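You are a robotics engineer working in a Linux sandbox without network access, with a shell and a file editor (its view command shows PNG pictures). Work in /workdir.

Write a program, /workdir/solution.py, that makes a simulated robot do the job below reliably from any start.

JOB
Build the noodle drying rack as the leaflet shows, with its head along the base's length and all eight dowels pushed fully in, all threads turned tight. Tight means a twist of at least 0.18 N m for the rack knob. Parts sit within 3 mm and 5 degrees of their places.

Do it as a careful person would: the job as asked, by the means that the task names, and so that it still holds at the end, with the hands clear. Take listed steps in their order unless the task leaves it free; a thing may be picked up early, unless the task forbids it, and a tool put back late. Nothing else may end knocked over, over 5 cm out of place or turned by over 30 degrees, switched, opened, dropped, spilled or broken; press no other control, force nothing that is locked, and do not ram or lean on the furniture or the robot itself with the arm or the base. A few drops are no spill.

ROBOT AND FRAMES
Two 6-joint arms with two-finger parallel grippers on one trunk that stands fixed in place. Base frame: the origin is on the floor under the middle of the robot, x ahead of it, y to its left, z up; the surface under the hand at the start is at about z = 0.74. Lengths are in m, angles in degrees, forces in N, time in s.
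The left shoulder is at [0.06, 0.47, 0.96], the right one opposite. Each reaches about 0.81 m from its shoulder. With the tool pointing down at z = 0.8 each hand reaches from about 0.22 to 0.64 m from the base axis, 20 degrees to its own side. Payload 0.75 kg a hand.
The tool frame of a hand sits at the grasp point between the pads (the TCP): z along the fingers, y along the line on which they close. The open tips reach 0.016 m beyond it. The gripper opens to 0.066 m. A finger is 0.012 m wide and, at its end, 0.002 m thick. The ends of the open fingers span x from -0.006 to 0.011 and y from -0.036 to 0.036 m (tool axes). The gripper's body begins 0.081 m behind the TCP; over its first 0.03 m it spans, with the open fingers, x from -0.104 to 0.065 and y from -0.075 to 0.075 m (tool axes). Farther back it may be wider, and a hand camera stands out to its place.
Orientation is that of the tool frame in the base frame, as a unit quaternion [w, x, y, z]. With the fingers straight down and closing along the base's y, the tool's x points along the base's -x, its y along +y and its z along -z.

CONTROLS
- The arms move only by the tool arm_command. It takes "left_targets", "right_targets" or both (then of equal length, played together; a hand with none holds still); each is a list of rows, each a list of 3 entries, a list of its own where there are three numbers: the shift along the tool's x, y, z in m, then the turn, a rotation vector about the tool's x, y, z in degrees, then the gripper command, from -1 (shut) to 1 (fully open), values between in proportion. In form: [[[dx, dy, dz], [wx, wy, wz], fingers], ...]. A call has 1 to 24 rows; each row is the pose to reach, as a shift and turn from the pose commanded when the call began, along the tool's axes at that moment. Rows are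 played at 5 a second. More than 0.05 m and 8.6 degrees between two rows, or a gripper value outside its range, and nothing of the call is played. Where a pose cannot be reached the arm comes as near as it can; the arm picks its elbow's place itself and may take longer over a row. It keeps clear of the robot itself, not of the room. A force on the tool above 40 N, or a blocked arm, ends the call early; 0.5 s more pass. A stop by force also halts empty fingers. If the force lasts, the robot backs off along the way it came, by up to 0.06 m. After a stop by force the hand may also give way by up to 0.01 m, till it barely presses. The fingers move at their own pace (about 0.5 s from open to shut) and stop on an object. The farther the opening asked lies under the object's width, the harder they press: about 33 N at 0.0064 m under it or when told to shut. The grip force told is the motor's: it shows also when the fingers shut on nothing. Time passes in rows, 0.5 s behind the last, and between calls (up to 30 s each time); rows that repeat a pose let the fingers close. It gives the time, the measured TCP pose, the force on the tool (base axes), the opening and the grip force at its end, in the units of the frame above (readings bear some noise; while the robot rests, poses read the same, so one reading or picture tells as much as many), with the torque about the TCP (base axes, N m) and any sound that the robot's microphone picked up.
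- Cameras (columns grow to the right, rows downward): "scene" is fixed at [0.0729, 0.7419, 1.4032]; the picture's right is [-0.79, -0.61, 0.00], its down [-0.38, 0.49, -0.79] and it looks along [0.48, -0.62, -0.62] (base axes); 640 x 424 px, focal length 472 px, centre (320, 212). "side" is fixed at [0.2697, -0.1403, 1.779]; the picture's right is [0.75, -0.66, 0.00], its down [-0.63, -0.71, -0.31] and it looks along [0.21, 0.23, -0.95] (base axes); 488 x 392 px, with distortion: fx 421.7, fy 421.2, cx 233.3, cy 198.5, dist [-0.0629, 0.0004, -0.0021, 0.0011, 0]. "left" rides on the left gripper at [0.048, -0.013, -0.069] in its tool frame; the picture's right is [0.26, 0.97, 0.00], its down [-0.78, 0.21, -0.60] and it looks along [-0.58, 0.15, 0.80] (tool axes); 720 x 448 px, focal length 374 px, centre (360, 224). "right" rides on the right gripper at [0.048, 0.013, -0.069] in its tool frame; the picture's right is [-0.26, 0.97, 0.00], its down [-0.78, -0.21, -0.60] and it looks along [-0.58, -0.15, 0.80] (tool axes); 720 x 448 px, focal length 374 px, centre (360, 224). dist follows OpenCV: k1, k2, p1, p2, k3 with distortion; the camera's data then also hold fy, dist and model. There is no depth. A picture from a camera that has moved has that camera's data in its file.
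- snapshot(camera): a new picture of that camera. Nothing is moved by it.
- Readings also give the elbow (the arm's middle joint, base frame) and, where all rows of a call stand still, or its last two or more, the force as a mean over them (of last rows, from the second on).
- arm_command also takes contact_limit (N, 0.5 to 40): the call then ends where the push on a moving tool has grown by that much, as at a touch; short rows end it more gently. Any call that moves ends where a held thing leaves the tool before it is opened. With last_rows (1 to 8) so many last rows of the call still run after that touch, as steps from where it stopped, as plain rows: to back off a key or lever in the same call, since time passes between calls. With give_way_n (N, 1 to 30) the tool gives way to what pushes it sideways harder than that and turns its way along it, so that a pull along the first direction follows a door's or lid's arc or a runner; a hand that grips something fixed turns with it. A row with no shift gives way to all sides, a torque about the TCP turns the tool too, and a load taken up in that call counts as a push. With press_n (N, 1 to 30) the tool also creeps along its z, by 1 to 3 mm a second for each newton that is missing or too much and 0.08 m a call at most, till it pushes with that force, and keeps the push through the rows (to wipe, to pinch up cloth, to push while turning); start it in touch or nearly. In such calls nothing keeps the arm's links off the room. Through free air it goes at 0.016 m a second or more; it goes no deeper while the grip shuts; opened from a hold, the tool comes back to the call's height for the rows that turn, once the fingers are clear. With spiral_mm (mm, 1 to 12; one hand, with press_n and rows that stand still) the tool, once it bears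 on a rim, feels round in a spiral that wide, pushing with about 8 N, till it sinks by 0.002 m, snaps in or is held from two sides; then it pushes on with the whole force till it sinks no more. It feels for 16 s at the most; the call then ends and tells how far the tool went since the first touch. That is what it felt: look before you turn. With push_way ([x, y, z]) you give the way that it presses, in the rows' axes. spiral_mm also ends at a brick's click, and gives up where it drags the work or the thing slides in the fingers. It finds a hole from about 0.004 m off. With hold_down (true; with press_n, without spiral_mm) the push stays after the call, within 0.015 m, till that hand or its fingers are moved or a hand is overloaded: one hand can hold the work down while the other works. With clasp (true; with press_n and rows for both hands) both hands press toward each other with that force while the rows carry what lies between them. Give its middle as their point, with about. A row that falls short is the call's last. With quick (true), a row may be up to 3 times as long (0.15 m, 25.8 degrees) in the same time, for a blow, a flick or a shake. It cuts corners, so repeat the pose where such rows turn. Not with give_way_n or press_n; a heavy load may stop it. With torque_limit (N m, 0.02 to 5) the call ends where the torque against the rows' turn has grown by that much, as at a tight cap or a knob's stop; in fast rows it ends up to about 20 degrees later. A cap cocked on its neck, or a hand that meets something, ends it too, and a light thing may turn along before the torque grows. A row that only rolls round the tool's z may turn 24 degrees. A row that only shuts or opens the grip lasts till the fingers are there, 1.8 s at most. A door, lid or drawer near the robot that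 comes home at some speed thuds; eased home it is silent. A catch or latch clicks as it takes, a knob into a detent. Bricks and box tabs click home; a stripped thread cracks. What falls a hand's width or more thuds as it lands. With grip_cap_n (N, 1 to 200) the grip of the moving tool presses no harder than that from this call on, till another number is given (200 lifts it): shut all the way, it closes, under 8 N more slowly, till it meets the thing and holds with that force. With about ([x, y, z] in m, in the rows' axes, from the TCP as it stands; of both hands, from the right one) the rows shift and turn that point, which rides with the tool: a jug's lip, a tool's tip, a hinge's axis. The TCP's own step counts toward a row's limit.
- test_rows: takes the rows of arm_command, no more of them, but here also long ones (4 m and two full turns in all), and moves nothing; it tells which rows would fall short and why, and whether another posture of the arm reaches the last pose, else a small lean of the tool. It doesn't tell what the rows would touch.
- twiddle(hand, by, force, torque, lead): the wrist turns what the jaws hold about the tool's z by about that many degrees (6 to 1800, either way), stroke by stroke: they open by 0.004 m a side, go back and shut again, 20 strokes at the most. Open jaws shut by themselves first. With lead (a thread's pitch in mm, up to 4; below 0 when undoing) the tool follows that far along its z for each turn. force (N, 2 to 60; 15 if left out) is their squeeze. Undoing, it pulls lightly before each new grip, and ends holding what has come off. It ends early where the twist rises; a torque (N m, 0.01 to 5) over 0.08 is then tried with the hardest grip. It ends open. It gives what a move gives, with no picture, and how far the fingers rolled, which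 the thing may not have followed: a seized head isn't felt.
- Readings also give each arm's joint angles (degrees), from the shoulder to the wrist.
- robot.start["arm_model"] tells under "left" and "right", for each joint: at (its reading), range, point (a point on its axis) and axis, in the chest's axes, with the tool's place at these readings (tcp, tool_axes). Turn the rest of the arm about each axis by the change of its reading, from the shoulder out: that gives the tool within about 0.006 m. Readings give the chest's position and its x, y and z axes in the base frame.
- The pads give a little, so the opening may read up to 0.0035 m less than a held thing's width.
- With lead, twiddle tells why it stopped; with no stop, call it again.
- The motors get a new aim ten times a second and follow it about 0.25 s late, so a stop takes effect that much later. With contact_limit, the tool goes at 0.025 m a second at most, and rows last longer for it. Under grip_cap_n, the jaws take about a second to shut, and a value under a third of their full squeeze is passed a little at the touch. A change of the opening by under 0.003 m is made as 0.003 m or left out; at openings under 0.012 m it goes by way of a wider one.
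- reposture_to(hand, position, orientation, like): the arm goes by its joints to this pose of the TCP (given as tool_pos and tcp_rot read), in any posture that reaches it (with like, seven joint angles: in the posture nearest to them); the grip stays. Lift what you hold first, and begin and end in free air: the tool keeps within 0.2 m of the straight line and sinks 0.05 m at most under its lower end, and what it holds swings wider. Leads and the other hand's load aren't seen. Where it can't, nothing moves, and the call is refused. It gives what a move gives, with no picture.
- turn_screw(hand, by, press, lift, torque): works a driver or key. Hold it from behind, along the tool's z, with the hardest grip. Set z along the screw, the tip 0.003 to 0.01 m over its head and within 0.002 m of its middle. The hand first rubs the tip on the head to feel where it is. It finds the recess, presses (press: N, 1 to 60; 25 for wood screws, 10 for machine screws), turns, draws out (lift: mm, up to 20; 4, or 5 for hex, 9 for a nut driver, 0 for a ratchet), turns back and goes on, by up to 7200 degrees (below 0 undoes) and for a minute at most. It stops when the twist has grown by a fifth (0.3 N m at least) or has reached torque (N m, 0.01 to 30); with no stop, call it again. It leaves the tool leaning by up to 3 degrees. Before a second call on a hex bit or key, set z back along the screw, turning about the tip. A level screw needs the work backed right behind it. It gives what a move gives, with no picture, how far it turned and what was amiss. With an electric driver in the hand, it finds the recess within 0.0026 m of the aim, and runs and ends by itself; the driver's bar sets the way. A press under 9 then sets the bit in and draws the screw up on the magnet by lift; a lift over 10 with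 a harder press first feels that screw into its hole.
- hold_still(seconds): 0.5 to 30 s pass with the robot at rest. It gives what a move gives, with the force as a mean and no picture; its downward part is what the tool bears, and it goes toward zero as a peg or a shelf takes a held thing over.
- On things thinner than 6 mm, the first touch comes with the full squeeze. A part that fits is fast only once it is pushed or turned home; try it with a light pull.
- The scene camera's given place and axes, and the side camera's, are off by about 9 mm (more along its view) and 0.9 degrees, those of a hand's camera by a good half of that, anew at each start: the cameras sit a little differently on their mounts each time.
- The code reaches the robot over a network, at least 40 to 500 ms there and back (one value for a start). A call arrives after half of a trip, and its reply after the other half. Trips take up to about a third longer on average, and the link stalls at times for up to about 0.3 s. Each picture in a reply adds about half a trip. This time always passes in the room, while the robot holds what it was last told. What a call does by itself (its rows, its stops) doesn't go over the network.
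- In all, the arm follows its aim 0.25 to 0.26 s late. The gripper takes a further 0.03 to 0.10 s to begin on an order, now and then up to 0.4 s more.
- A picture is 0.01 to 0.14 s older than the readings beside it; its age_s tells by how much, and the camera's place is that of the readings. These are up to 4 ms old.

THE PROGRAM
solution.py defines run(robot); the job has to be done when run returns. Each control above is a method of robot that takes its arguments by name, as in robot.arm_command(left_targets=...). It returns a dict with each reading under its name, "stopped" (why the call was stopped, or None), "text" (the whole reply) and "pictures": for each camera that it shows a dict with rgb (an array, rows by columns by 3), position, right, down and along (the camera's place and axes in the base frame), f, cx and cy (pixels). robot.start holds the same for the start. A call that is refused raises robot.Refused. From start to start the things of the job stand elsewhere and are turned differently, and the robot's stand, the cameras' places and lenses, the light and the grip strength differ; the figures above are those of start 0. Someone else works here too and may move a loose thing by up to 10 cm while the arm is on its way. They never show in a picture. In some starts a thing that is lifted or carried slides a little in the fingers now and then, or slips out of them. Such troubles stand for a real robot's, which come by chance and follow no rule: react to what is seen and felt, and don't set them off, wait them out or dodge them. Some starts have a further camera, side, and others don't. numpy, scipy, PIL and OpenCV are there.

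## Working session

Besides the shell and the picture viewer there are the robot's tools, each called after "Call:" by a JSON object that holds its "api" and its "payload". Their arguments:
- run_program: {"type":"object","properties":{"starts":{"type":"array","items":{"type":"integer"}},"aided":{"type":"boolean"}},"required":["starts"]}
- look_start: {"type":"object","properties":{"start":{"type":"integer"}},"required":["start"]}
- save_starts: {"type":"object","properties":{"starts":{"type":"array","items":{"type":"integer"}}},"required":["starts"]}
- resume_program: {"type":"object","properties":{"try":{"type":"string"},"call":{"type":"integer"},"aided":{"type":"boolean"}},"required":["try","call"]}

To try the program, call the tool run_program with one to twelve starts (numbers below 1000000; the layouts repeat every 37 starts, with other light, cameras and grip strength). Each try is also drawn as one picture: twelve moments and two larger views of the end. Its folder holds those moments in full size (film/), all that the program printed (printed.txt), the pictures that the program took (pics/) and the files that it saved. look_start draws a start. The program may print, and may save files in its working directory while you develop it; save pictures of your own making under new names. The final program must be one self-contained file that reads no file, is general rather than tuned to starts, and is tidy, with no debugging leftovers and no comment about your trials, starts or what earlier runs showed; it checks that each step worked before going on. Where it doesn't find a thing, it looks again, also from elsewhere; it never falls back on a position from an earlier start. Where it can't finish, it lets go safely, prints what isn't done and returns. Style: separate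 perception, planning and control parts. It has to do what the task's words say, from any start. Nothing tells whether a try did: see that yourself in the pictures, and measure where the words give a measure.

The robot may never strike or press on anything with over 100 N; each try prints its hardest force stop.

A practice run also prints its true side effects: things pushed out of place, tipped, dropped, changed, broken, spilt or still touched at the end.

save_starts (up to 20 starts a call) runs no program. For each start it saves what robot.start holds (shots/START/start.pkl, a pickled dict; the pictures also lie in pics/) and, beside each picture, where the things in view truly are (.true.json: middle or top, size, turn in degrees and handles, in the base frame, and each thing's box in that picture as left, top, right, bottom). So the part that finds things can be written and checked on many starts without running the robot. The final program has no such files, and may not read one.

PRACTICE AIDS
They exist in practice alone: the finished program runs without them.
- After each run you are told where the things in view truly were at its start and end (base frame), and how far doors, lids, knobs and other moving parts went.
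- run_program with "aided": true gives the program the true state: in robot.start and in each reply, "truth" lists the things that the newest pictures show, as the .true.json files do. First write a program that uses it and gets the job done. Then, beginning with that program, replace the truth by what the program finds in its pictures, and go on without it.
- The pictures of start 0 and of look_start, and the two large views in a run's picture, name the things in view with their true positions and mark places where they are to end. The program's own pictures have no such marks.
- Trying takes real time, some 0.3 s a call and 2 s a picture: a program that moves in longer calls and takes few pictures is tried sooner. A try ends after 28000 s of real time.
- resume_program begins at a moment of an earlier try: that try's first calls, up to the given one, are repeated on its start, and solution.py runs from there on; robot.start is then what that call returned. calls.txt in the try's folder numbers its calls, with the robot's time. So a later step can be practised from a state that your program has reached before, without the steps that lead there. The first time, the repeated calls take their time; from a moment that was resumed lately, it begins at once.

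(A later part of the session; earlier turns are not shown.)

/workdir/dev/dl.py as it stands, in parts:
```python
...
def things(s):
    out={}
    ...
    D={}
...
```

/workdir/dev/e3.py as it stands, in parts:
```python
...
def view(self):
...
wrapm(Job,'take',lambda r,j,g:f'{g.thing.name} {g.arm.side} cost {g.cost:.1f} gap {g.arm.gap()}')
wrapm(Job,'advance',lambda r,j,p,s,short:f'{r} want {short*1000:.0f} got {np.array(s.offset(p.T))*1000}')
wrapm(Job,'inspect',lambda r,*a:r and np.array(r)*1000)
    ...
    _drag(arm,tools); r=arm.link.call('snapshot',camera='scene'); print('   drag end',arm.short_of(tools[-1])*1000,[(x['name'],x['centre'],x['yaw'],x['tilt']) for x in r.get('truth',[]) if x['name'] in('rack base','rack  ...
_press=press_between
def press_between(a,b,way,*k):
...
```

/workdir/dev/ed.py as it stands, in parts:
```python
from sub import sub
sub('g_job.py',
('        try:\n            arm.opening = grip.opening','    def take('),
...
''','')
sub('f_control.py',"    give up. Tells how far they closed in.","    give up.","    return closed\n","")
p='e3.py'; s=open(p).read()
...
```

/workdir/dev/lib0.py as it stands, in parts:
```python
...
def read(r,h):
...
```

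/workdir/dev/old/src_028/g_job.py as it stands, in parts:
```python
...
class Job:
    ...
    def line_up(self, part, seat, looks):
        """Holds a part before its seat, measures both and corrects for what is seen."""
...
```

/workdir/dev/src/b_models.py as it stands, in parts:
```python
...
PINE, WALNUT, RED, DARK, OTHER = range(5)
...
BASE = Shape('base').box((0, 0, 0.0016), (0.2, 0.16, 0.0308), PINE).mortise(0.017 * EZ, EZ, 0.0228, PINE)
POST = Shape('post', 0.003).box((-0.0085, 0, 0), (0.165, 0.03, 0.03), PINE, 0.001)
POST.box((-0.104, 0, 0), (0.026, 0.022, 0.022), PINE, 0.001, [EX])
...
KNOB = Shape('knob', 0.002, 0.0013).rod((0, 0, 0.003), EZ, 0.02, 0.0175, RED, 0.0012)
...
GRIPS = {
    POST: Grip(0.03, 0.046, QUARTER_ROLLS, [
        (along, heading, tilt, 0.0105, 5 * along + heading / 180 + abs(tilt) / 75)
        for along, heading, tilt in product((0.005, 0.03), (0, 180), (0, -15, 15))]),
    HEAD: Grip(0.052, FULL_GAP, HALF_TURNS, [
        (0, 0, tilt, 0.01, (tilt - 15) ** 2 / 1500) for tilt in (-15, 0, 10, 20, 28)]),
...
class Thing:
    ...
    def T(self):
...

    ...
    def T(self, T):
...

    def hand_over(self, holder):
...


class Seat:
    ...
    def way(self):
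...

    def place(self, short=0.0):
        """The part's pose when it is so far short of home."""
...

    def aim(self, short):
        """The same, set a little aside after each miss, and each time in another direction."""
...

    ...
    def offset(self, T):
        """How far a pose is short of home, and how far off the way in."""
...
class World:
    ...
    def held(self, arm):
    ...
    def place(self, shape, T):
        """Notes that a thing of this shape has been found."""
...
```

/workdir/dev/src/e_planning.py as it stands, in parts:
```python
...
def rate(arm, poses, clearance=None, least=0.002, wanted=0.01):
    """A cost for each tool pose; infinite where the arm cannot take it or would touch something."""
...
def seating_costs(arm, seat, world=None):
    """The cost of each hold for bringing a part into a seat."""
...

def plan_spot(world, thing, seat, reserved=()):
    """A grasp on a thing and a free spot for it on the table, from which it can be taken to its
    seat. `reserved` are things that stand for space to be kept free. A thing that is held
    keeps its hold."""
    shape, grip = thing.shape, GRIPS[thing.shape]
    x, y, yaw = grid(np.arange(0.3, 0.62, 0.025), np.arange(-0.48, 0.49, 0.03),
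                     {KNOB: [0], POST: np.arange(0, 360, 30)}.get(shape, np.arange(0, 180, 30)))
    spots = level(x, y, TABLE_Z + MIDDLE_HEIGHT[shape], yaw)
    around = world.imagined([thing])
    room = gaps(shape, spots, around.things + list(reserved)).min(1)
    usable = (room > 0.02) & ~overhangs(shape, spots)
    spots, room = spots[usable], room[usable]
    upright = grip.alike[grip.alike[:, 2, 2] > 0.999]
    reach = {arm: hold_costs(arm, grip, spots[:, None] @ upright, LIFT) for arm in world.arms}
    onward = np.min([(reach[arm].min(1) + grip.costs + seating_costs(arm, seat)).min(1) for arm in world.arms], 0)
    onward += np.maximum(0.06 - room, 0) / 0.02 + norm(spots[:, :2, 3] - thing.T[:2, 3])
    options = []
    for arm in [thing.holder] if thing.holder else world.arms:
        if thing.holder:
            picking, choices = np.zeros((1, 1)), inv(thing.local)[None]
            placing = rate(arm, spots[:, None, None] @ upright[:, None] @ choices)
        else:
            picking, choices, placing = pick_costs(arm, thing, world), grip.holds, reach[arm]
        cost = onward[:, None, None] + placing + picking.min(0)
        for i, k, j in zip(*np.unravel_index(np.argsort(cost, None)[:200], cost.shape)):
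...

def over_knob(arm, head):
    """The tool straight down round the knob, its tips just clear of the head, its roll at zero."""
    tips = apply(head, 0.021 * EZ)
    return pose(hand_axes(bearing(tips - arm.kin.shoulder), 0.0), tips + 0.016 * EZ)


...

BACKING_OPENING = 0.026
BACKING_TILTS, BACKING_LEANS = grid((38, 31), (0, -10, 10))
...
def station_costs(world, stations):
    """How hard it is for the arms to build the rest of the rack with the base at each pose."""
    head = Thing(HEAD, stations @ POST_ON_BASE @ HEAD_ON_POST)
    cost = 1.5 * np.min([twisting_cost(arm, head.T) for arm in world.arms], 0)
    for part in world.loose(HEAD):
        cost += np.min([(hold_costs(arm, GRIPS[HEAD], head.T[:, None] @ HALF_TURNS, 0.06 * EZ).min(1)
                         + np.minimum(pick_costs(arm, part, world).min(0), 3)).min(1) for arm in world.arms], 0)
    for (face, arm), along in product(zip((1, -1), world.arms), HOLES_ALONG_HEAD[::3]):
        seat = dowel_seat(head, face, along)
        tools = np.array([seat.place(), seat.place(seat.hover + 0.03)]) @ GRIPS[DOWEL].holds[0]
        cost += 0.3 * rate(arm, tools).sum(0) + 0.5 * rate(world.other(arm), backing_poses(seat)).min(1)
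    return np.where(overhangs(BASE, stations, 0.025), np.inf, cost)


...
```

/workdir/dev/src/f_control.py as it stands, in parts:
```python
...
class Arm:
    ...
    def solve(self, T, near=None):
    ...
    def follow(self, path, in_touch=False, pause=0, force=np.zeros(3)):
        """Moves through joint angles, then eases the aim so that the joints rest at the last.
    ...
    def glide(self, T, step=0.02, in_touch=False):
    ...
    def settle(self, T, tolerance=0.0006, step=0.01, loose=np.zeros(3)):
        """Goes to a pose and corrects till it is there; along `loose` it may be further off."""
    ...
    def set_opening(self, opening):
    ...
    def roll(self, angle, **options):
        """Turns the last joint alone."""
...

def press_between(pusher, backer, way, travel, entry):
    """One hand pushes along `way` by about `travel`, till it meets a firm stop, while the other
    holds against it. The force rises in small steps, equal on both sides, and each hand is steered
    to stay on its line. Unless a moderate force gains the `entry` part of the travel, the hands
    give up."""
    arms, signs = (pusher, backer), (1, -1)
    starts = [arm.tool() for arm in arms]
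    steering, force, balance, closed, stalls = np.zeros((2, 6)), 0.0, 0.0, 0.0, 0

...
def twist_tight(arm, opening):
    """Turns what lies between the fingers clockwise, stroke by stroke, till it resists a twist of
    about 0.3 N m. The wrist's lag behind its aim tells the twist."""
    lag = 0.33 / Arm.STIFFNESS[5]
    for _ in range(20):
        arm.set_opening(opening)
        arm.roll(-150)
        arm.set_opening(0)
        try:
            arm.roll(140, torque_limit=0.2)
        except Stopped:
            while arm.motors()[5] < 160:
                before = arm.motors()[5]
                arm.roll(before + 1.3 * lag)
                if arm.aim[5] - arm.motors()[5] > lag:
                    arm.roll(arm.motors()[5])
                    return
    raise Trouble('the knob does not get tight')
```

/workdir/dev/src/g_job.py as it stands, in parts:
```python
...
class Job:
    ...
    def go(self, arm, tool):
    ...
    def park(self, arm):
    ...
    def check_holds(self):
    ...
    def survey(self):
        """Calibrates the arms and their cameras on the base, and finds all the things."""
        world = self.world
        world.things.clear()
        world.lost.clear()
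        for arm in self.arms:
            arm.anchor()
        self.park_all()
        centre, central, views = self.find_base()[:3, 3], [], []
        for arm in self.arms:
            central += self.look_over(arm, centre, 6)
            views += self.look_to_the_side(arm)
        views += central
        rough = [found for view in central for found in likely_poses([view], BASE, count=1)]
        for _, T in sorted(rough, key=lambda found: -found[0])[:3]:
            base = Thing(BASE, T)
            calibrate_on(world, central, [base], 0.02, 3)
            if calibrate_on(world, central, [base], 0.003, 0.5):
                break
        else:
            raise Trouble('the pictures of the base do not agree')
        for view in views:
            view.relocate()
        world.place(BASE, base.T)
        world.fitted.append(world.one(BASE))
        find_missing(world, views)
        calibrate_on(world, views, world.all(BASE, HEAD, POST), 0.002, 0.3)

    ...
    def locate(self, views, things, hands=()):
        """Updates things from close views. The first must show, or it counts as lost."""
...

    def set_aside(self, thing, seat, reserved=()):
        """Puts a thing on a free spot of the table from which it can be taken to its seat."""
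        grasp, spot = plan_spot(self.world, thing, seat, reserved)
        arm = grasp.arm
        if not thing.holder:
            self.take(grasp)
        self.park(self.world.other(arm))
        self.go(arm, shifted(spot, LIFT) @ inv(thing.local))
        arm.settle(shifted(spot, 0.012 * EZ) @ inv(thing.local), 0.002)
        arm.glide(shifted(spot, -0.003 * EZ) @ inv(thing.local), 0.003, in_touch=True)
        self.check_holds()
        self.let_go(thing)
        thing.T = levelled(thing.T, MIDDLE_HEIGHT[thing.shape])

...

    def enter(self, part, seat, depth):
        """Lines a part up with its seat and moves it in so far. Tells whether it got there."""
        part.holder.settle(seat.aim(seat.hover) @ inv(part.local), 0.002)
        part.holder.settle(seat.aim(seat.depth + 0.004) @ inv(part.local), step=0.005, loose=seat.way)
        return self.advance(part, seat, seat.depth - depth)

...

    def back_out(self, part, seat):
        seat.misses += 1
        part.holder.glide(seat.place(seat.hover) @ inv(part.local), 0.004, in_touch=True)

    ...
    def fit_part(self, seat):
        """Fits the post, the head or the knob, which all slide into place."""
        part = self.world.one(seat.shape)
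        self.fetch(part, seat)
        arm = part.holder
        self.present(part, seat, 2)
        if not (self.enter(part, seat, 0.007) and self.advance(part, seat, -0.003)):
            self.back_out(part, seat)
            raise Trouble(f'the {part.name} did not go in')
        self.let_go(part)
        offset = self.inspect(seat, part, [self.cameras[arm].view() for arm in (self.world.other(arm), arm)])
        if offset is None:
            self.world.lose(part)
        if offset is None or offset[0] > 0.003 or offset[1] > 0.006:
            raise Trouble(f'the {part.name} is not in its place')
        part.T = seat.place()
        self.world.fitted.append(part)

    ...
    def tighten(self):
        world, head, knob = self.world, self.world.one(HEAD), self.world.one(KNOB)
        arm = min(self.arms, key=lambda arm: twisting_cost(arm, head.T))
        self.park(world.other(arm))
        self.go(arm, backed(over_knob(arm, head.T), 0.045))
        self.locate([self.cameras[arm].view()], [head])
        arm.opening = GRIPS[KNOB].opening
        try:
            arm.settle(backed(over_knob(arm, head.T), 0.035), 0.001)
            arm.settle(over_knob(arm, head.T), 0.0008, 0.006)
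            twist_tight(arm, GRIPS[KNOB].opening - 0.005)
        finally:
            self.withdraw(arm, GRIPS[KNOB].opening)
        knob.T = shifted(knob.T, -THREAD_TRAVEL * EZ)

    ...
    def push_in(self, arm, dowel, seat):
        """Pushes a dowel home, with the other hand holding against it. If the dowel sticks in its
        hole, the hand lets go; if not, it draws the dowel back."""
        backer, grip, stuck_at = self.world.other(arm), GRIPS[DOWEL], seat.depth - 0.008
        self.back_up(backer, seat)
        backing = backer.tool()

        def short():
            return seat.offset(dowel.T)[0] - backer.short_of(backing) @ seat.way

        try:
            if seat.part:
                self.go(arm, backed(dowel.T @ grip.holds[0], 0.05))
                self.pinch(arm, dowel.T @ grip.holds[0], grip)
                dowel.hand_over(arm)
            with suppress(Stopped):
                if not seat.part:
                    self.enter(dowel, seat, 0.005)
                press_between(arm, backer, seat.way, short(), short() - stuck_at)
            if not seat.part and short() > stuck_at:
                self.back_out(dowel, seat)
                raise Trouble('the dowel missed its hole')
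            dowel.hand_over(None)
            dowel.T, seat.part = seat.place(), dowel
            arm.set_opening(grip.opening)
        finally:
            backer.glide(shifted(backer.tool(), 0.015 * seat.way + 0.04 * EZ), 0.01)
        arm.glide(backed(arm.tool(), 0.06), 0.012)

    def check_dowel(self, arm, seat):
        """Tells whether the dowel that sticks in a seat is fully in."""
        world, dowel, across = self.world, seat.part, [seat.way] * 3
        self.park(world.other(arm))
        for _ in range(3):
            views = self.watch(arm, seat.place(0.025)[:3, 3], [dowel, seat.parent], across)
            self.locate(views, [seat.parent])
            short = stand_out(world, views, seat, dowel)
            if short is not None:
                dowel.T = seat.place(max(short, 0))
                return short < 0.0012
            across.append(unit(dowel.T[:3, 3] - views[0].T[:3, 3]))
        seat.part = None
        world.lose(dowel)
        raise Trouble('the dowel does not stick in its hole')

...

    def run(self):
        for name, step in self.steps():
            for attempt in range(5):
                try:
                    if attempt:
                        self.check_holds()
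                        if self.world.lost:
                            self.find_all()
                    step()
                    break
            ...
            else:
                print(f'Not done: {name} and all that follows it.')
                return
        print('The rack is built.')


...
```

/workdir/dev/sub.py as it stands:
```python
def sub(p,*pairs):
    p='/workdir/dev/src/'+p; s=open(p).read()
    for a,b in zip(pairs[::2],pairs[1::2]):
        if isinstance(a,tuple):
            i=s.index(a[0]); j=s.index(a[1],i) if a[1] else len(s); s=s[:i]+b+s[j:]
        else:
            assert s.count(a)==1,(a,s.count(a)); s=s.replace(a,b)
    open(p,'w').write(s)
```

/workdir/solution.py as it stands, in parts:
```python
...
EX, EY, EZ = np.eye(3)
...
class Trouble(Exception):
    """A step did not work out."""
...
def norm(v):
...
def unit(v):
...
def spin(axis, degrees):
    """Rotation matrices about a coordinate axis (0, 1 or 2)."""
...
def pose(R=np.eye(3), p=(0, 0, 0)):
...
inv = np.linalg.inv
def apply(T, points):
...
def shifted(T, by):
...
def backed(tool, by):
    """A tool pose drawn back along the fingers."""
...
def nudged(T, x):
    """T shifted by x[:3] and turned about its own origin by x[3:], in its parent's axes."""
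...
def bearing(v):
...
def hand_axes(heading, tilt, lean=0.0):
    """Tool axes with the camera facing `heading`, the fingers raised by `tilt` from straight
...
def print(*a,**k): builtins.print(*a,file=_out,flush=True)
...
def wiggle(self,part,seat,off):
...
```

```bash
cd /workdir/dev; export OMP_NUM_THREADS=1 OPENBLAS_NUM_THREADS=1
python - <<'E'
from sub import sub
sub('b_models.py',"(0.165, 0.03, 0.03), PINE, 0.001)","(0.165, 0.03, 0.03), PINE, 0.002)")
sub('e_planning.py',('def over_knob','BACKING_OPENING ='),'''def over_knob(arm, head, tilt=0.0):
    """The tool pointing down round the knob, its tips just clear of the head, its roll at zero."""
    tips = apply(head, 0.021 * EZ)
    return backed(pose(hand_axes(bearing(tips - arm.kin.shoulder), tilt), tips), 0.016)


def before_knob(arm, head):
    return backed(over_knob(arm, head, 12), 0.045)


def twisting_cost(arm, head, margin=0.0):
    tool = over_knob(arm, head)
    return rate(arm, shifted(tool, margin * unit(tool[..., :3, 3] - arm.kin.shoulder)))


''',
"twisting_cost(arm, head.T) for arm in world.arms], 0)","twisting_cost(arm, head.T, 0.008) for arm in world.arms], 0)",
"def plan_spot(world, thing, seat, reserved=()):","def plan_spot(world, thing, seat=None, reserved=()):",
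"""    onward = np.min([(reach[arm].min(1) + grip.costs + seating_costs(arm, seat)).min(1) for arm in world.arms], 0)
    onward += np.maximum(0.06 - room, 0) / 0.02 + norm(spots[:, :2, 3] - thing.T[:2, 3])
""","""    onward = np.maximum(0.06 - room, 0) / 0.02 + norm(spots[:, :2, 3] - thing.T[:2, 3])
    if seat:
        onward += np.min([(reach[arm].min(1) + grip.costs + seating_costs(arm, seat)).min(1) for arm in world.arms], 0)
""")
sub('f_control.py',"def press_between(",'''def wiggle(arm, radius):
    """Presses down lightly and circles, so that a part that has caught on a rim slides in."""
    here = arm.tool()
    circles = [nudged(here, np.r_[radius * spin(2, angle)[:, 0], 0, 0, 600 * radius * np.sin(np.radians(angle / 2))])
               for angle in range(0, 721, 60)]
    arm.follow([arm.solve(T) for T in (*circles, here)], in_touch=True, force=-6 * EZ)


def press_between(''')
sub('g_job.py',
"""        world.things.clear()
        world.lost.clear()
""","""        world.things, world.fitted, world.lost = [], [], []
""",
"""        arm.set_opening(opening)
        arm.glide(backed(arm.tool(), 0.06), 0.012)

    def let_go""","""        arm.set_opening(opening)
        self.draw_back(arm)

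    @staticmethod
    def draw_back(arm):
        for distance in (0.06, 0.04, 0.02):
            with suppress(NoPlan):
                return arm.glide(backed(arm.tool(), distance), 0.012)

    def let_go""",
"def set_aside(self, thing, seat, reserved=()):","def set_aside(self, thing, seat=None, reserved=()):",
('    def enter(self','    def back_out'),'''    def line_up(self, part, seat):
        part.holder.settle(seat.aim(seat.hover) @ inv(part.local), 0.002)
        part.holder.settle(seat.aim(seat.depth + 0.004) @ inv(part.local), step=0.005, loose=seat.way)

    def advance(self, part, seat, short, wiggles=()):
        """Moves a part in till it is so far short of home. Tells whether it got there."""
        part.holder.glide(seat.aim(short) @ inv(part.local), 0.003, in_touch=True)
        for radius in (*wiggles, 0):
            self.check_holds()
            if seat.offset(part.T)[0] < max(short, 0) + 0.0025:
                return True
            if radius:
                wiggle(part.holder, radius)
        return False

''',
"""        if not (self.enter(part, seat, 0.007) and self.advance(part, seat, -0.003)):
            self.back_out(part, seat)
            raise Trouble(f'the {part.name} did not go in')
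""","""        try:
            self.line_up(part, seat)
            for short in (seat.depth - 0.007, -0.003):
                if not self.advance(part, seat, short, (0.002, 0.004, 0.006)):
                    raise Trouble(f'the {part.name} did not go in')
        except Trouble:
            if part.holder:
                self.back_out(part, seat)
            raise
""",
('        self.go(arm, backed(over_knob(arm, head.T), 0.045))','        knob.T = shifted'),'''        self.go(arm, before_knob(arm, head.T))
        self.locate([self.cameras[arm].view()], [head, knob])
        arm.opening = GRIPS[KNOB].opening
        try:
            arm.settle(backed(over_knob(arm, head.T, 8), 0.03), 0.0015)
            arm.settle(over_knob(arm, head.T), 0.0008, 0.006)
            twist_tight(arm, GRIPS[KNOB].opening - 0.005)
        finally:
            arm.set_opening(GRIPS[KNOB].opening)
            arm.roll(0)
            arm.glide(before_knob(arm, head.T), 0.008)
''',
('            with suppress(Stopped):\n                if not seat.part','    def check_dowel'),'''            with suppress(Trouble):
                if not seat.part:
                    self.line_up(dowel, seat)
                    self.advance(dowel, seat, seat.depth - 0.005)
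                press_between(arm, backer, seat.way, short(), short() - stuck_at)
            if not dowel.holder:
                raise Trouble('the dowel slipped out of the hand')
            if not seat.part and short() > stuck_at:
                self.back_out(dowel, seat)
                raise Trouble('the dowel missed its hole')
            dowel.hand_over(None)
            dowel.T, seat.part = seat.place(), dowel
            arm.set_opening(grip.opening)
        finally:
            backer.glide(shifted(backer.tool(), 0.015 * seat.way + 0.04 * EZ), 0.01)
        self.draw_back(arm)

''',
"""                print(f'Not done: {name} and all that follows it.')
                return
""","""                self.give_up()
                print(f'Not done: {name} and all that follows it.')
                return
""",
"    def run(self):",'''    def give_up(self):
        """Puts down what the hands hold and takes them out of the way."""
        for arm in self.arms * 2:
            with suppress(Trouble):
                self.check_holds()
                if self.world.held(arm):
                    self.set_aside(self.world.held(arm))
                self.park(arm)

    def run(self):''')
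s=open('e3.py').read()
s=s.replace("lambda r,j,p,s,short:f'{r} want","lambda r,j,p,s,short,*k:f'{r} want")
s=s.replace("_press=press_between","_wig=wiggle\ndef wiggle(arm,r):\n    z=arm.tool()[2,3]; _wig(arm,r); print(f'      wiggle {r} sank {1000*(z-arm.tool()[2,3]):.1f}')\n_press=press_between")
open('e3.py','w').write(s)
E
echo "dict()" > cfg.txt; sh b.sh e3.py; python -c "import ast;ast.parse(open('/workdir/solution.py').read())"; grep -n "def withdraw" -A14 src/g_job.py
```

```text
167:    def withdraw(self, arm, opening):
168-        arm.relax()
169-        arm.set_opening(opening)
170-        self.draw_back(arm)
171-
172-    @staticmethod
173-    def draw_back(arm):
174-        for distance in (0.06, 0.04, 0.02):
175-            with suppress(NoPlan):
176-                return arm.glide(backed(arm.tool(), distance), 0.012)
177-
178-    def let_go(self, thing):
179-        arm = thing.holder
180-        thing.hand_over(None)
181-        self.withdraw(arm, GRIPS[thing.shape].opening)
```

Call:
{"api": "run_program", "payload": {"starts": [1,4,5,6,7,8,9,10,11,12,13,14], "aided": true}}

```text
start 1: the program ran to its end; ended at 1417 s after 585 calls; force stops 0; side effects: none; picture: runs/032_start1/film.png
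truly, at the start (base frame, m): rack base middle [0.552, 0.032, 0.757], turned 145.0 degrees; rack post middle [0.336, 0.145, 0.755], turned 95.0 degrees; rack head middle [0.381, -0.25, 0.755], turned 15.0 degrees; dowel middle [0.473, 0.305, 0.764], turned -86.0 degrees; dowel middle [0.511, 0.308, 0.764], turned -86.0 degrees; dowel middle [0.549, 0.31, 0.764], turned -86.0 degrees; dowel middle [0.587, 0.313, 0.764], turned -86.0 degrees; dowel middle [0.553, -0.255, 0.764], turned -103.0 degrees; dowel middle [0.592, -0.264, 0.764], turned -103.0 degrees; dowel middle [0.629, -0.272, 0.764], turned -103.0 degrees; dowel middle [0.666, -0.281, 0.764], turned -103.0 degrees; rack knob middle [0.335, -0.098, 0.753], turned 28.0 degrees; dowel rest middle [0.529, 0.309, 0.751], turned -86.0 degrees; dowel rest middle [0.61, -0.268, 0.751], turned -103.0 degrees
truly, at the end (base frame, m): rack base middle [0.384, -0.096, 0.757], turned 107.0 degrees; rack post middle [0.384, -0.096, 0.865], turned -73.0 degrees; rack head middle [0.384, -0.095, 0.955], turned 107.0 degrees; dowel middle [0.444, 0.009, 0.953], turned -73.0 degrees; dowel middle [0.394, -0.006, 0.953], turned -72.0 degrees; dowel middle [0.325, -0.026, 0.953], turned -73.0 degrees; dowel middle [0.278, -0.041, 0.953], turned -75.0 degrees; dowel middle [0.443, -0.165, 0.953], turned -74.0 degrees; dowel middle [0.372, -0.186, 0.953], turned -75.0 degrees; dowel middle [0.324, -0.2, 0.953], turned -73.0 degrees; dowel middle [0.492, -0.15, 0.953], turned -74.0 degrees; rack knob middle [0.384, -0.096, 0.983], turned -149.0 degrees
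calls 585 real 1158 dowel 4 into the left side: the dowel missed its hole | The rack is built. |

start 4: the program ran to its end; ended at 1410 s after 561 calls; force stops 0; side effects: none; picture: runs/032_start4/film.png
truly, at the start (base frame, m): rack base middle [0.52, 0.002, 0.757], turned 33.0 degrees; rack post middle [0.343, 0.262, 0.755], turned 81.0 degrees; rack head middle [0.332, -0.27, 0.755], turned 4.0 degrees; dowel middle [0.452, 0.374, 0.764], turned -120.0 degrees; dowel middle [0.485, 0.355, 0.764], turned -120.0 degrees; dowel middle [0.517, 0.336, 0.764], turned -120.0 degrees; dowel middle [0.55, 0.316, 0.764], turned -120.0 degrees; dowel middle [0.432, -0.285, 0.764], turned -84.0 degrees; dowel middle [0.471, -0.281, 0.764], turned -84.0 degrees; dowel middle [0.509, -0.276, 0.764], turned -84.0 degrees; dowel middle [0.547, -0.272, 0.764], turned -84.0 degrees; rack knob middle [0.315, 0.002, 0.753], turned 169.0 degrees; dowel rest middle [0.5, 0.346, 0.751], turned -120.0 degrees; dowel rest middle [0.489, -0.279, 0.751], turned -84.0 degrees; leaflet middle [0.79, 0.112, 0.873], turned -91.0 degrees
truly, at the end (base frame, m): rack base middle [0.39, -0.04, 0.757], turned 77.0 degrees; rack post middle [0.39, -0.04, 0.865], turned -13.0 degrees; rack head middle [0.39, -0.04, 0.955], turned -104.0 degrees; dowel middle [0.494, 0.02, 0.953], turned 78.0 degrees; dowel middle [0.447, 0.031, 0.953], turned 75.0 degrees; dowel middle [0.377, 0.049, 0.953], turned 75.0 degrees; dowel middle [0.324, 0.062, 0.953], turned 76.0 degrees; dowel middle [0.455, -0.142, 0.953], turned -104.0 degrees; dowel middle [0.403, -0.129, 0.953], turned -106.0 degrees; dowel middle [0.285, -0.1, 0.953], turned -104.0 degrees; dowel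 middle [0.335, -0.112, 0.953], turned -104.0 degrees; rack knob middle [0.39, -0.04, 0.983], turned -72.0 degrees; dowel rest middle [0.502, 0.345, 0.751], turned -120.0 degrees
calls 561 real 1129 dowel 4 into the left side: the dowel missed its hole | The rack is built. |

start 5: the program ran to its end; ended at 1164 s after 544 calls; force stops 0; side effects: none; picture: runs/032_start5/film.png
truly, at the start (base frame, m): rack base middle [0.583, -0.051, 0.757], turned -18.0 degrees; rack post middle [0.355, 0.208, 0.755], turned 82.0 degrees; rack head middle [0.423, -0.197, 0.755], turned -3.0 degrees; dowel middle [0.497, 0.345, 0.764], turned -108.0 degrees; dowel middle [0.533, 0.333, 0.764], turned -108.0 degrees; dowel middle [0.569, 0.322, 0.764], turned -108.0 degrees; dowel middle [0.606, 0.31, 0.764], turned -108.0 degrees; dowel middle [0.517, -0.327, 0.764], turned -88.0 degrees; dowel middle [0.556, -0.326, 0.764], turned -88.0 degrees; dowel middle [0.594, -0.325, 0.764], turned -88.0 degrees; dowel middle [0.632, -0.324, 0.764], turned -88.0 degrees; rack knob middle [0.338, 0.003, 0.753], turned -22.0 degrees; dowel rest middle [0.55, 0.328, 0.751], turned -108.0 degrees; dowel rest middle [0.575, -0.326, 0.751], turned -88.0 degrees
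truly, at the end (base frame, m): rack base middle [0.414, -0.12, 0.757], turned -68.0 degrees; rack post middle [0.414, -0.12, 0.865], turned -68.0 degrees; rack head middle [0.414, -0.119, 0.955], turned -68.0 degrees; dowel middle [0.417, -0.029, 0.953], turned 112.0 degrees; dowel middle [0.351, -0.055, 0.953], turned 111.0 degrees; dowel middle [0.302, -0.074, 0.953], turned 111.0 degrees; dowel middle [0.465, -0.01, 0.953], turned 112.0 degrees; dowel middle [0.411, -0.21, 0.953], turned -69.0 degrees; dowel middle [0.364, -0.229, 0.953], turned -68.0 degrees; dowel middle [0.478, -0.184, 0.953], turned -69.0 degrees; dowel middle [0.526, -0.164, 0.953], turned -69.0 degrees; rack knob middle [0.414, -0.12, 0.983], turned 1.0 degrees
calls 544 real 947 The rack is built. |

start 6: the program ran to its end; ended at 1128 s after 521 calls; force stops 0; side effects: none; picture: runs/032_start6/film.png
truly, at the start (base frame, m): rack base middle [0.474, -0.013, 0.757], turned 58.0 degrees; rack post middle [0.295, 0.234, 0.755], turned 83.0 degrees; rack head middle [0.329, -0.265, 0.755], turned 0.0 degrees; dowel middle [0.441, 0.269, 0.764], turned -60.0 degrees; dowel middle [0.474, 0.288, 0.764], turned -60.0 degrees; dowel middle [0.507, 0.307, 0.764], turned -60.0 degrees; dowel middle [0.54, 0.327, 0.764], turned -60.0 degrees; dowel middle [0.474, -0.262, 0.764], turned -88.0 degrees; dowel middle [0.514, -0.261, 0.764], turned -88.0 degrees; dowel middle [0.552, -0.259, 0.764], turned -88.0 degrees; dowel middle [0.59, -0.258, 0.764], turned -88.0 degrees; rack knob middle [0.426, 0.155, 0.753], turned 132.0 degrees; dowel rest middle [0.49, 0.297, 0.751], turned -60.0 degrees; dowel rest middle [0.532, -0.26, 0.751], turned -88.0 degrees
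truly, at the end (base frame, m): rack base middle [0.381, -0.056, 0.757], turned 80.0 degrees; rack post middle [0.381, -0.056, 0.865], turned -10.0 degrees; rack head middle [0.381, -0.056, 0.955], turned -101.0 degrees; dowel middle [0.482, 0.01, 0.953], turned -99.0 degrees; dowel middle [0.43, 0.02, 0.953], turned -99.0 degrees; dowel middle [0.312, 0.042, 0.953], turned -102.0 degrees; dowel middle [0.362, 0.033, 0.953], turned -101.0 degrees; dowel middle [0.28, -0.121, 0.953], turned -100.0 degrees; dowel middle [0.33, -0.13, 0.953], turned -101.0 degrees; dowel middle [0.401, -0.144, 0.953], turned -101.0 degrees; dowel middle [0.453, -0.154, 0.953], turned -101.0 degrees; rack knob middle [0.381, -0.056, 0.983], turned -33.0 degrees
calls 521 real 930 The rack is built. |

start 7: the program ran to its end; ended at 263 s after 108 calls; force stops 0; side effects: none; picture: runs/032_start7/film.png
truly, at the start (base frame, m): rack base middle [0.455, 0.048, 0.757], turned -5.0 degrees; rack post middle [0.397, 0.346, 0.755], turned 73.0 degrees; rack head middle [0.344, -0.224, 0.755], turned 171.0 degrees; dowel middle [0.508, 0.251, 0.764], turned -62.0 degrees; dowel middle [0.541, 0.269, 0.764], turned -62.0 degrees; dowel middle [0.575, 0.287, 0.764], turned -62.0 degrees; dowel middle [0.609, 0.305, 0.764], turned -62.0 degrees; dowel middle [0.51, -0.252, 0.764], turned -105.0 degrees; dowel middle [0.548, -0.262, 0.764], turned -105.0 degrees; dowel middle [0.585, -0.271, 0.764], turned -105.0 degrees; dowel middle [0.622, -0.281, 0.764], turned -105.0 degrees; rack knob middle [0.629, 0.087, 0.753], turned -134.0 degrees; dowel rest middle [0.566, -0.266, 0.751], turned -105.0 degrees; dowel rest middle [0.557, 0.278, 0.751], turned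 -62.0 degrees
truly, at the end (base frame, m): rack base middle [0.502, 0.01, 0.757], turned -10.0 degrees; rack post middle [0.502, 0.01, 0.865], turned -10.0 degrees; rack head middle [0.356, -0.359, 0.755], turned 30.0 degrees; dowel middle [0.508, 0.251, 0.764], turned -62.0 degrees; dowel middle [0.541, 0.269, 0.764], turned -62.0 degrees; dowel middle [0.575, 0.287, 0.764], turned -62.0 degrees; dowel middle [0.609, 0.305, 0.764], turned -62.0 degrees; dowel middle [0.51, -0.252, 0.764], turned -105.0 degrees; dowel middle [0.548, -0.262, 0.764], turned -105.0 degrees; dowel middle [0.585, -0.271, 0.764], turned -105.0 degrees; dowel middle [0.622, -0.281, 0.764], turned -105.0 degrees; rack knob middle [0.629, 0.087, 0.753], turned -134.0 degrees
calls 108 real 240 the post into the base: the base is not where it was | the base within reach: there is no free spot for the knob | the base within reach: there is no free spot for the knob | the base within reach: there is no free spot for the knob | the base within reach: there is no free spot for the knob | the base within reach: there is no free spot for the knob | Not done: the base within reach and all that follows it. |

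start 8: the program ran to its end; ended at 1216 s after 534 calls; force stops 0; side effects: none; picture: runs/032_start8/film.png
truly, at the start (base frame, m): rack base middle [0.504, -0.038, 0.757], turned 50.0 degrees; rack post middle [0.295, 0.274, 0.755], turned 103.0 degrees; rack head middle [0.352, -0.376, 0.755], turned -14.0 degrees; dowel middle [0.579, 0.291, 0.764], turned -106.0 degrees; dowel middle [0.616, 0.281, 0.764], turned -106.0 degrees; dowel middle [0.652, 0.27, 0.764], turned -106.0 degrees; dowel middle [0.689, 0.26, 0.764], turned -106.0 degrees; dowel middle [0.475, -0.31, 0.764], turned -105.0 degrees; dowel middle [0.513, -0.32, 0.764], turned -105.0 degrees; dowel middle [0.549, -0.33, 0.764], turned -105.0 degrees; dowel middle [0.586, -0.34, 0.764], turned -105.0 degrees; rack knob middle [0.326, -0.202, 0.753], turned 63.0 degrees; dowel rest middle [0.633, 0.276, 0.751], turned -106.0 degrees; dowel rest middle [0.53, -0.325, 0.751], turned -105.0 degrees
truly, at the end (base frame, m): rack base middle [0.372, -0.065, 0.757], turned 85.0 degrees; rack post middle [0.372, -0.065, 0.865], turned -5.0 degrees; rack head middle [0.372, -0.065, 0.955], turned -96.0 degrees; dowel middle [0.295, 0.026, 0.953], turned -97.0 degrees; dowel middle [0.418, 0.014, 0.953], turned -97.0 degrees; dowel middle [0.346, 0.021, 0.953], turned -96.0 degrees; dowel middle [0.468, 0.009, 0.953], turned -96.0 degrees; dowel middle [0.278, -0.139, 0.953], turned -95.0 degrees; dowel middle [0.33, -0.144, 0.953], turned -95.0 degrees; dowel middle [0.452, -0.156, 0.953], turned -96.0 degrees; dowel middle [0.399, -0.151, 0.953], turned -97.0 degrees; rack knob middle [0.372, -0.065, 0.983], turned 34.0 degrees
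calls 534 real 1017 The rack is built. |

start 9: the program ran to its end; ended at 371 s after 155 calls; force stops 0; side effects: none; picture: runs/032_start9/film.png
truly, at the start (base frame, m): rack base middle [0.474, 0.025, 0.757], turned -102.0 degrees; rack post middle [0.369, 0.362, 0.755], turned 86.0 degrees; rack head middle [0.386, -0.288, 0.755], turned 0.0 degrees; dowel middle [0.453, 0.338, 0.764], turned -104.0 degrees; dowel middle [0.49, 0.329, 0.764], turned -104.0 degrees; dowel middle [0.527, 0.32, 0.764], turned -104.0 degrees; dowel middle [0.564, 0.311, 0.764], turned -104.0 degrees; dowel middle [0.484, -0.219, 0.764], turned -100.0 degrees; dowel middle [0.524, -0.226, 0.764], turned -100.0 degrees; dowel middle [0.561, -0.233, 0.764], turned -100.0 degrees; dowel middle [0.598, -0.24, 0.764], turned -100.0 degrees; rack knob middle [0.624, 0.168, 0.753], turned 130.0 degrees; dowel rest middle [0.508, 0.325, 0.751], turned -104.0 degrees; dowel rest middle [0.541, -0.23, 0.751], turned -100.0 degrees
truly, at the end (base frame, m): rack base middle [0.368, -0.039, 0.757], turned -90.0 degrees; rack post middle [0.368, -0.039, 0.865], turned 0.0 degrees; rack head middle [0.352, -0.376, 0.755], turned 1.0 degrees; dowel middle [0.453, 0.338, 0.764], turned -104.0 degrees; dowel middle [0.49, 0.329, 0.764], turned -104.0 degrees; dowel middle [0.527, 0.32, 0.764], turned -104.0 degrees; dowel middle [0.564, 0.311, 0.764], turned -104.0 degrees; dowel middle [0.484, -0.219, 0.764], turned -100.0 degrees; dowel middle [0.524, -0.226, 0.764], turned -100.0 degrees; dowel middle [0.561, -0.233, 0.764], turned -100.0 degrees; dowel middle [0.598, -0.24, 0.764], turned -100.0 degrees; rack knob middle [0.624, 0.168, 0.753], turned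 130.0 degrees
calls 155 real 321 the head onto the post: the head is not seen well in the hand | the head onto the post: the head is not seen well in the hand | the head onto the post: the head is not seen well in the hand | the head onto the post: the head is not seen well in the hand | the head onto the post: the head is not seen well in the hand | Not done: the head onto the post and all that follows it. |

start 10: the program ran to its end; ended at 1262 s after 600 calls; force stops 0; side effects: none; picture: runs/032_start10/film.png
truly, at the start (base frame, m): rack base middle [0.56, -0.041, 0.757], turned 16.0 degrees; rack post middle [0.424, 0.233, 0.755], turned 91.0 degrees; rack head middle [0.398, -0.329, 0.755], turned 1.0 degrees; dowel middle [0.495, 0.213, 0.764], turned -89.0 degrees; dowel middle [0.533, 0.214, 0.764], turned -89.0 degrees; dowel middle [0.571, 0.215, 0.764], turned -89.0 degrees; dowel middle [0.609, 0.216, 0.764], turned -89.0 degrees; dowel middle [0.486, -0.436, 0.764], turned -76.0 degrees; dowel middle [0.525, -0.426, 0.764], turned -76.0 degrees; dowel middle [0.562, -0.416, 0.764], turned -76.0 degrees; dowel middle [0.598, -0.407, 0.764], turned -76.0 degrees; rack knob middle [0.486, -0.263, 0.753], turned -158.0 degrees; dowel rest middle [0.551, 0.215, 0.751], turned -89.0 degrees; dowel rest middle [0.542, -0.421, 0.751], turned -76.0 degrees
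truly, at the end (base frame, m): rack base middle [0.378, -0.066, 0.757], turned 79.0 degrees; rack post middle [0.378, -0.066, 0.865], turned -10.0 degrees; rack head middle [0.378, -0.066, 0.955], turned -100.0 degrees; dowel middle [0.307, 0.031, 0.953], turned -101.0 degrees; dowel middle [0.359, 0.022, 0.953], turned -102.0 degrees; dowel middle [0.478, 0.0, 0.953], turned -99.0 degrees; dowel middle [0.429, 0.009, 0.953], turned -101.0 degrees; dowel middle [0.279, -0.133, 0.953], turned 81.0 degrees; dowel middle [0.329, -0.142, 0.953], turned 81.0 degrees; dowel middle [0.4, -0.155, 0.953], turned 81.0 degrees; dowel middle [0.45, -0.164, 0.953], turned 80.0 degrees; rack knob middle [0.378, -0.066, 0.983], turned 32.0 degrees; dowel rest middle [0.539, -0.422, 0.751], turned -76.0 degrees
calls 600 real 1090 dowel 4 into the right side: the dowel missed its hole | The rack is built. |

start 11: the program ran to its end; ended at 1323 s after 627 calls; force stops 0; side effects: none; picture: runs/032_start11/film.png
truly, at the start (base frame, m): rack base middle [0.561, 0.004, 0.757], turned -174.0 degrees; rack post middle [0.349, 0.211, 0.755], turned 76.0 degrees; rack head middle [0.386, -0.194, 0.755], turned 156.0 degrees; dowel middle [0.452, 0.252, 0.764], turned -103.0 degrees; dowel middle [0.489, 0.244, 0.764], turned -103.0 degrees; dowel middle [0.526, 0.235, 0.764], turned -103.0 degrees; dowel middle [0.563, 0.227, 0.764], turned -103.0 degrees; dowel middle [0.494, -0.313, 0.764], turned -95.0 degrees; dowel middle [0.534, -0.317, 0.764], turned -95.0 degrees; dowel middle [0.572, -0.32, 0.764], turned -95.0 degrees; dowel middle [0.61, -0.323, 0.764], turned -95.0 degrees; rack knob middle [0.317, -0.043, 0.753], turned -122.0 degrees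; dowel rest middle [0.506, 0.24, 0.751], turned -103.0 degrees
truly, at the end (base frame, m): rack base middle [0.401, -0.152, 0.757], turned 122.0 degrees; rack post middle [0.401, -0.152, 0.865], turned -148.0 degrees; rack head middle [0.401, -0.152, 0.955], turned 122.0 degrees; dowel middle [0.327, -0.1, 0.953], turned -59.0 degrees; dowel middle [0.387, -0.063, 0.953], turned -58.0 degrees; dowel middle [0.431, -0.036, 0.953], turned -58.0 degrees; dowel middle [0.283, -0.127, 0.953], turned -59.0 degrees; dowel middle [0.37, -0.27, 0.953], turned -58.0 degrees; dowel middle [0.52, -0.176, 0.953], turned -57.0 degrees; dowel middle [0.414, -0.242, 0.953], turned -58.0 degrees; dowel middle [0.476, -0.203, 0.953], turned -57.0 degrees; rack knob middle [0.401, -0.152, 0.983], turned 7.0 degrees
calls 627 real 1059 the base within reach: the fingers did not close on the part | the head onto the post: a move was stopped: stopped in row 6 (right hand): the held thing  | the head onto the post: the head slipped out of the right hand | dowel 2 into the left side: the dowel missed its hole | dowel 3 into the left side: the dowel missed its hole | The rack is built. |

start 12: the program ran to its end; ended at 1345 s after 602 calls; force stops 0; side effects: none; picture: runs/032_start12/film.png
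truly, at the start (base frame, m): rack base middle [0.591, 0.068, 0.757], turned -1.0 degrees; rack post middle [0.397, 0.237, 0.755], turned 86.0 degrees; rack head middle [0.375, -0.162, 0.755], turned 174.0 degrees; dowel middle [0.486, 0.325, 0.764], turned -89.0 degrees; dowel middle [0.524, 0.325, 0.764], turned -89.0 degrees; dowel middle [0.562, 0.326, 0.764], turned -89.0 degrees; dowel middle [0.6, 0.326, 0.764], turned -89.0 degrees; dowel middle [0.497, -0.173, 0.764], turned -118.0 degrees; dowel middle [0.532, -0.192, 0.764], turned -118.0 degrees; dowel middle [0.566, -0.21, 0.764], turned -118.0 degrees; dowel middle [0.599, -0.227, 0.764], turned -118.0 degrees; rack knob middle [0.361, 0.029, 0.753], turned -67.0 degrees; dowel rest middle [0.542, 0.326, 0.751], turned -89.0 degrees; dowel rest middle [0.548, -0.2, 0.751], turned -118.0 degrees
truly, at the end (base frame, m): rack base middle [0.369, -0.044, 0.757], turned -90.0 degrees; rack post middle [0.369, -0.044, 0.865], turned -89.0 degrees; rack head middle [0.369, -0.044, 0.955], turned 91.0 degrees; dowel middle [0.456, 0.04, 0.953], turned -89.0 degrees; dowel middle [0.333, 0.039, 0.953], turned -90.0 degrees; dowel middle [0.404, 0.04, 0.953], turned -89.0 degrees; dowel middle [0.281, 0.038, 0.953], turned -90.0 degrees; dowel middle [0.283, -0.128, 0.953], turned -88.0 degrees; dowel middle [0.407, -0.127, 0.953], turned -89.0 degrees; dowel middle [0.459, -0.126, 0.953], turned -89.0 degrees; dowel middle [0.335, -0.128, 0.953], turned -88.0 degrees; rack knob middle [0.369, -0.044, 0.983], turned 81.0 degrees
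calls 602 real 1077 The rack is built. |

start 13: the program ran to its end; ended at 1090 s after 541 calls; force stops 0; side effects: none; picture: runs/032_start13/film.png
truly, at the start (base frame, m): rack base middle [0.442, -0.042, 0.757], turned -177.0 degrees; rack post middle [0.298, 0.216, 0.755], turned 96.0 degrees; rack head middle [0.318, -0.368, 0.755], turned 172.0 degrees; dowel middle [0.396, 0.337, 0.764], turned -108.0 degrees; dowel middle [0.432, 0.326, 0.764], turned -108.0 degrees; dowel middle [0.469, 0.314, 0.764], turned -108.0 degrees; dowel middle [0.505, 0.302, 0.764], turned -108.0 degrees; dowel middle [0.449, -0.314, 0.764], turned -85.0 degrees; dowel middle [0.489, -0.311, 0.764], turned -85.0 degrees; dowel middle [0.527, -0.307, 0.764], turned -85.0 degrees; dowel middle [0.564, -0.304, 0.764], turned -85.0 degrees; rack knob middle [0.587, 0.009, 0.753], turned 81.0 degrees; dowel rest middle [0.45, 0.32, 0.751], turned -108.0 degrees
truly, at the end (base frame, m): rack base middle [0.413, -0.108, 0.757], turned 117.0 degrees; rack post middle [0.413, -0.108, 0.865], turned -152.0 degrees; rack head middle [0.413, -0.108, 0.955], turned 117.0 degrees; dowel middle [0.452, 0.005, 0.953], turned -61.0 degrees; dowel middle [0.405, -0.019, 0.953], turned -61.0 degrees; dowel middle [0.298, -0.074, 0.953], turned -64.0 degrees; dowel middle [0.343, -0.051, 0.953], turned -63.0 degrees; dowel middle [0.529, -0.142, 0.953], turned -63.0 degrees; dowel middle [0.482, -0.166, 0.953], turned -64.0 degrees; dowel middle [0.418, -0.2, 0.953], turned -64.0 degrees; dowel middle [0.373, -0.223, 0.953], turned -63.0 degrees; rack knob middle [0.413, -0.108, 0.983], turned 5.0 degrees; dowel rest middle [0.45, 0.32, 0.751], turned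 -108.0 degrees
calls 541 real 915 The rack is built. |

start 14: the program ran to its end; ended at 1432 s after 620 calls; force stops 0; side effects: none; picture: runs/032_start14/film.png
truly, at the start (base frame, m): rack base middle [0.484, 0.012, 0.757], turned -69.0 degrees; rack post middle [0.351, 0.256, 0.755], turned 86.0 degrees; rack head middle [0.419, -0.287, 0.755], turned -179.0 degrees; dowel middle [0.467, 0.345, 0.764], turned -96.0 degrees; dowel middle [0.504, 0.341, 0.764], turned -96.0 degrees; dowel middle [0.542, 0.336, 0.764], turned -96.0 degrees; dowel middle [0.58, 0.332, 0.764], turned -96.0 degrees; dowel middle [0.549, -0.258, 0.764], turned -95.0 degrees; dowel middle [0.589, -0.262, 0.764], turned -95.0 degrees; dowel middle [0.627, -0.266, 0.764], turned -95.0 degrees; dowel middle [0.664, -0.269, 0.764], turned -95.0 degrees; rack knob middle [0.576, 0.167, 0.753], turned -94.0 degrees; dowel rest middle [0.523, 0.339, 0.751], turned -96.0 degrees; dowel rest middle [0.607, -0.264, 0.751], turned -95.0 degrees
truly, at the end (base frame, m): rack base middle [0.384, -0.068, 0.757], turned -75.0 degrees; rack post middle [0.384, -0.068, 0.865], turned -76.0 degrees; rack head middle [0.384, -0.068, 0.955], turned 104.0 degrees; dowel middle [0.449, 0.034, 0.953], turned -76.0 degrees; dowel middle [0.4, 0.022, 0.953], turned -77.0 degrees; dowel middle [0.328, 0.004, 0.953], turned -75.0 degrees; dowel middle [0.281, -0.008, 0.953], turned -78.0 degrees; dowel middle [0.439, -0.14, 0.953], turned -76.0 degrees; dowel middle [0.49, -0.127, 0.953], turned -76.0 degrees; dowel middle [0.369, -0.158, 0.953], turned -76.0 degrees; dowel middle [0.321, -0.17, 0.953], turned -74.0 degrees; rack knob middle [0.384, -0.068, 0.983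], turned -179.0 degrees; dowel rest middle [0.522, 0.339, 0.751], turned -97.0 degrees
calls 620 real 1161 the post into the base: the post is not in its place | the head onto the post: the head is not where it was | The rack is built. |
```

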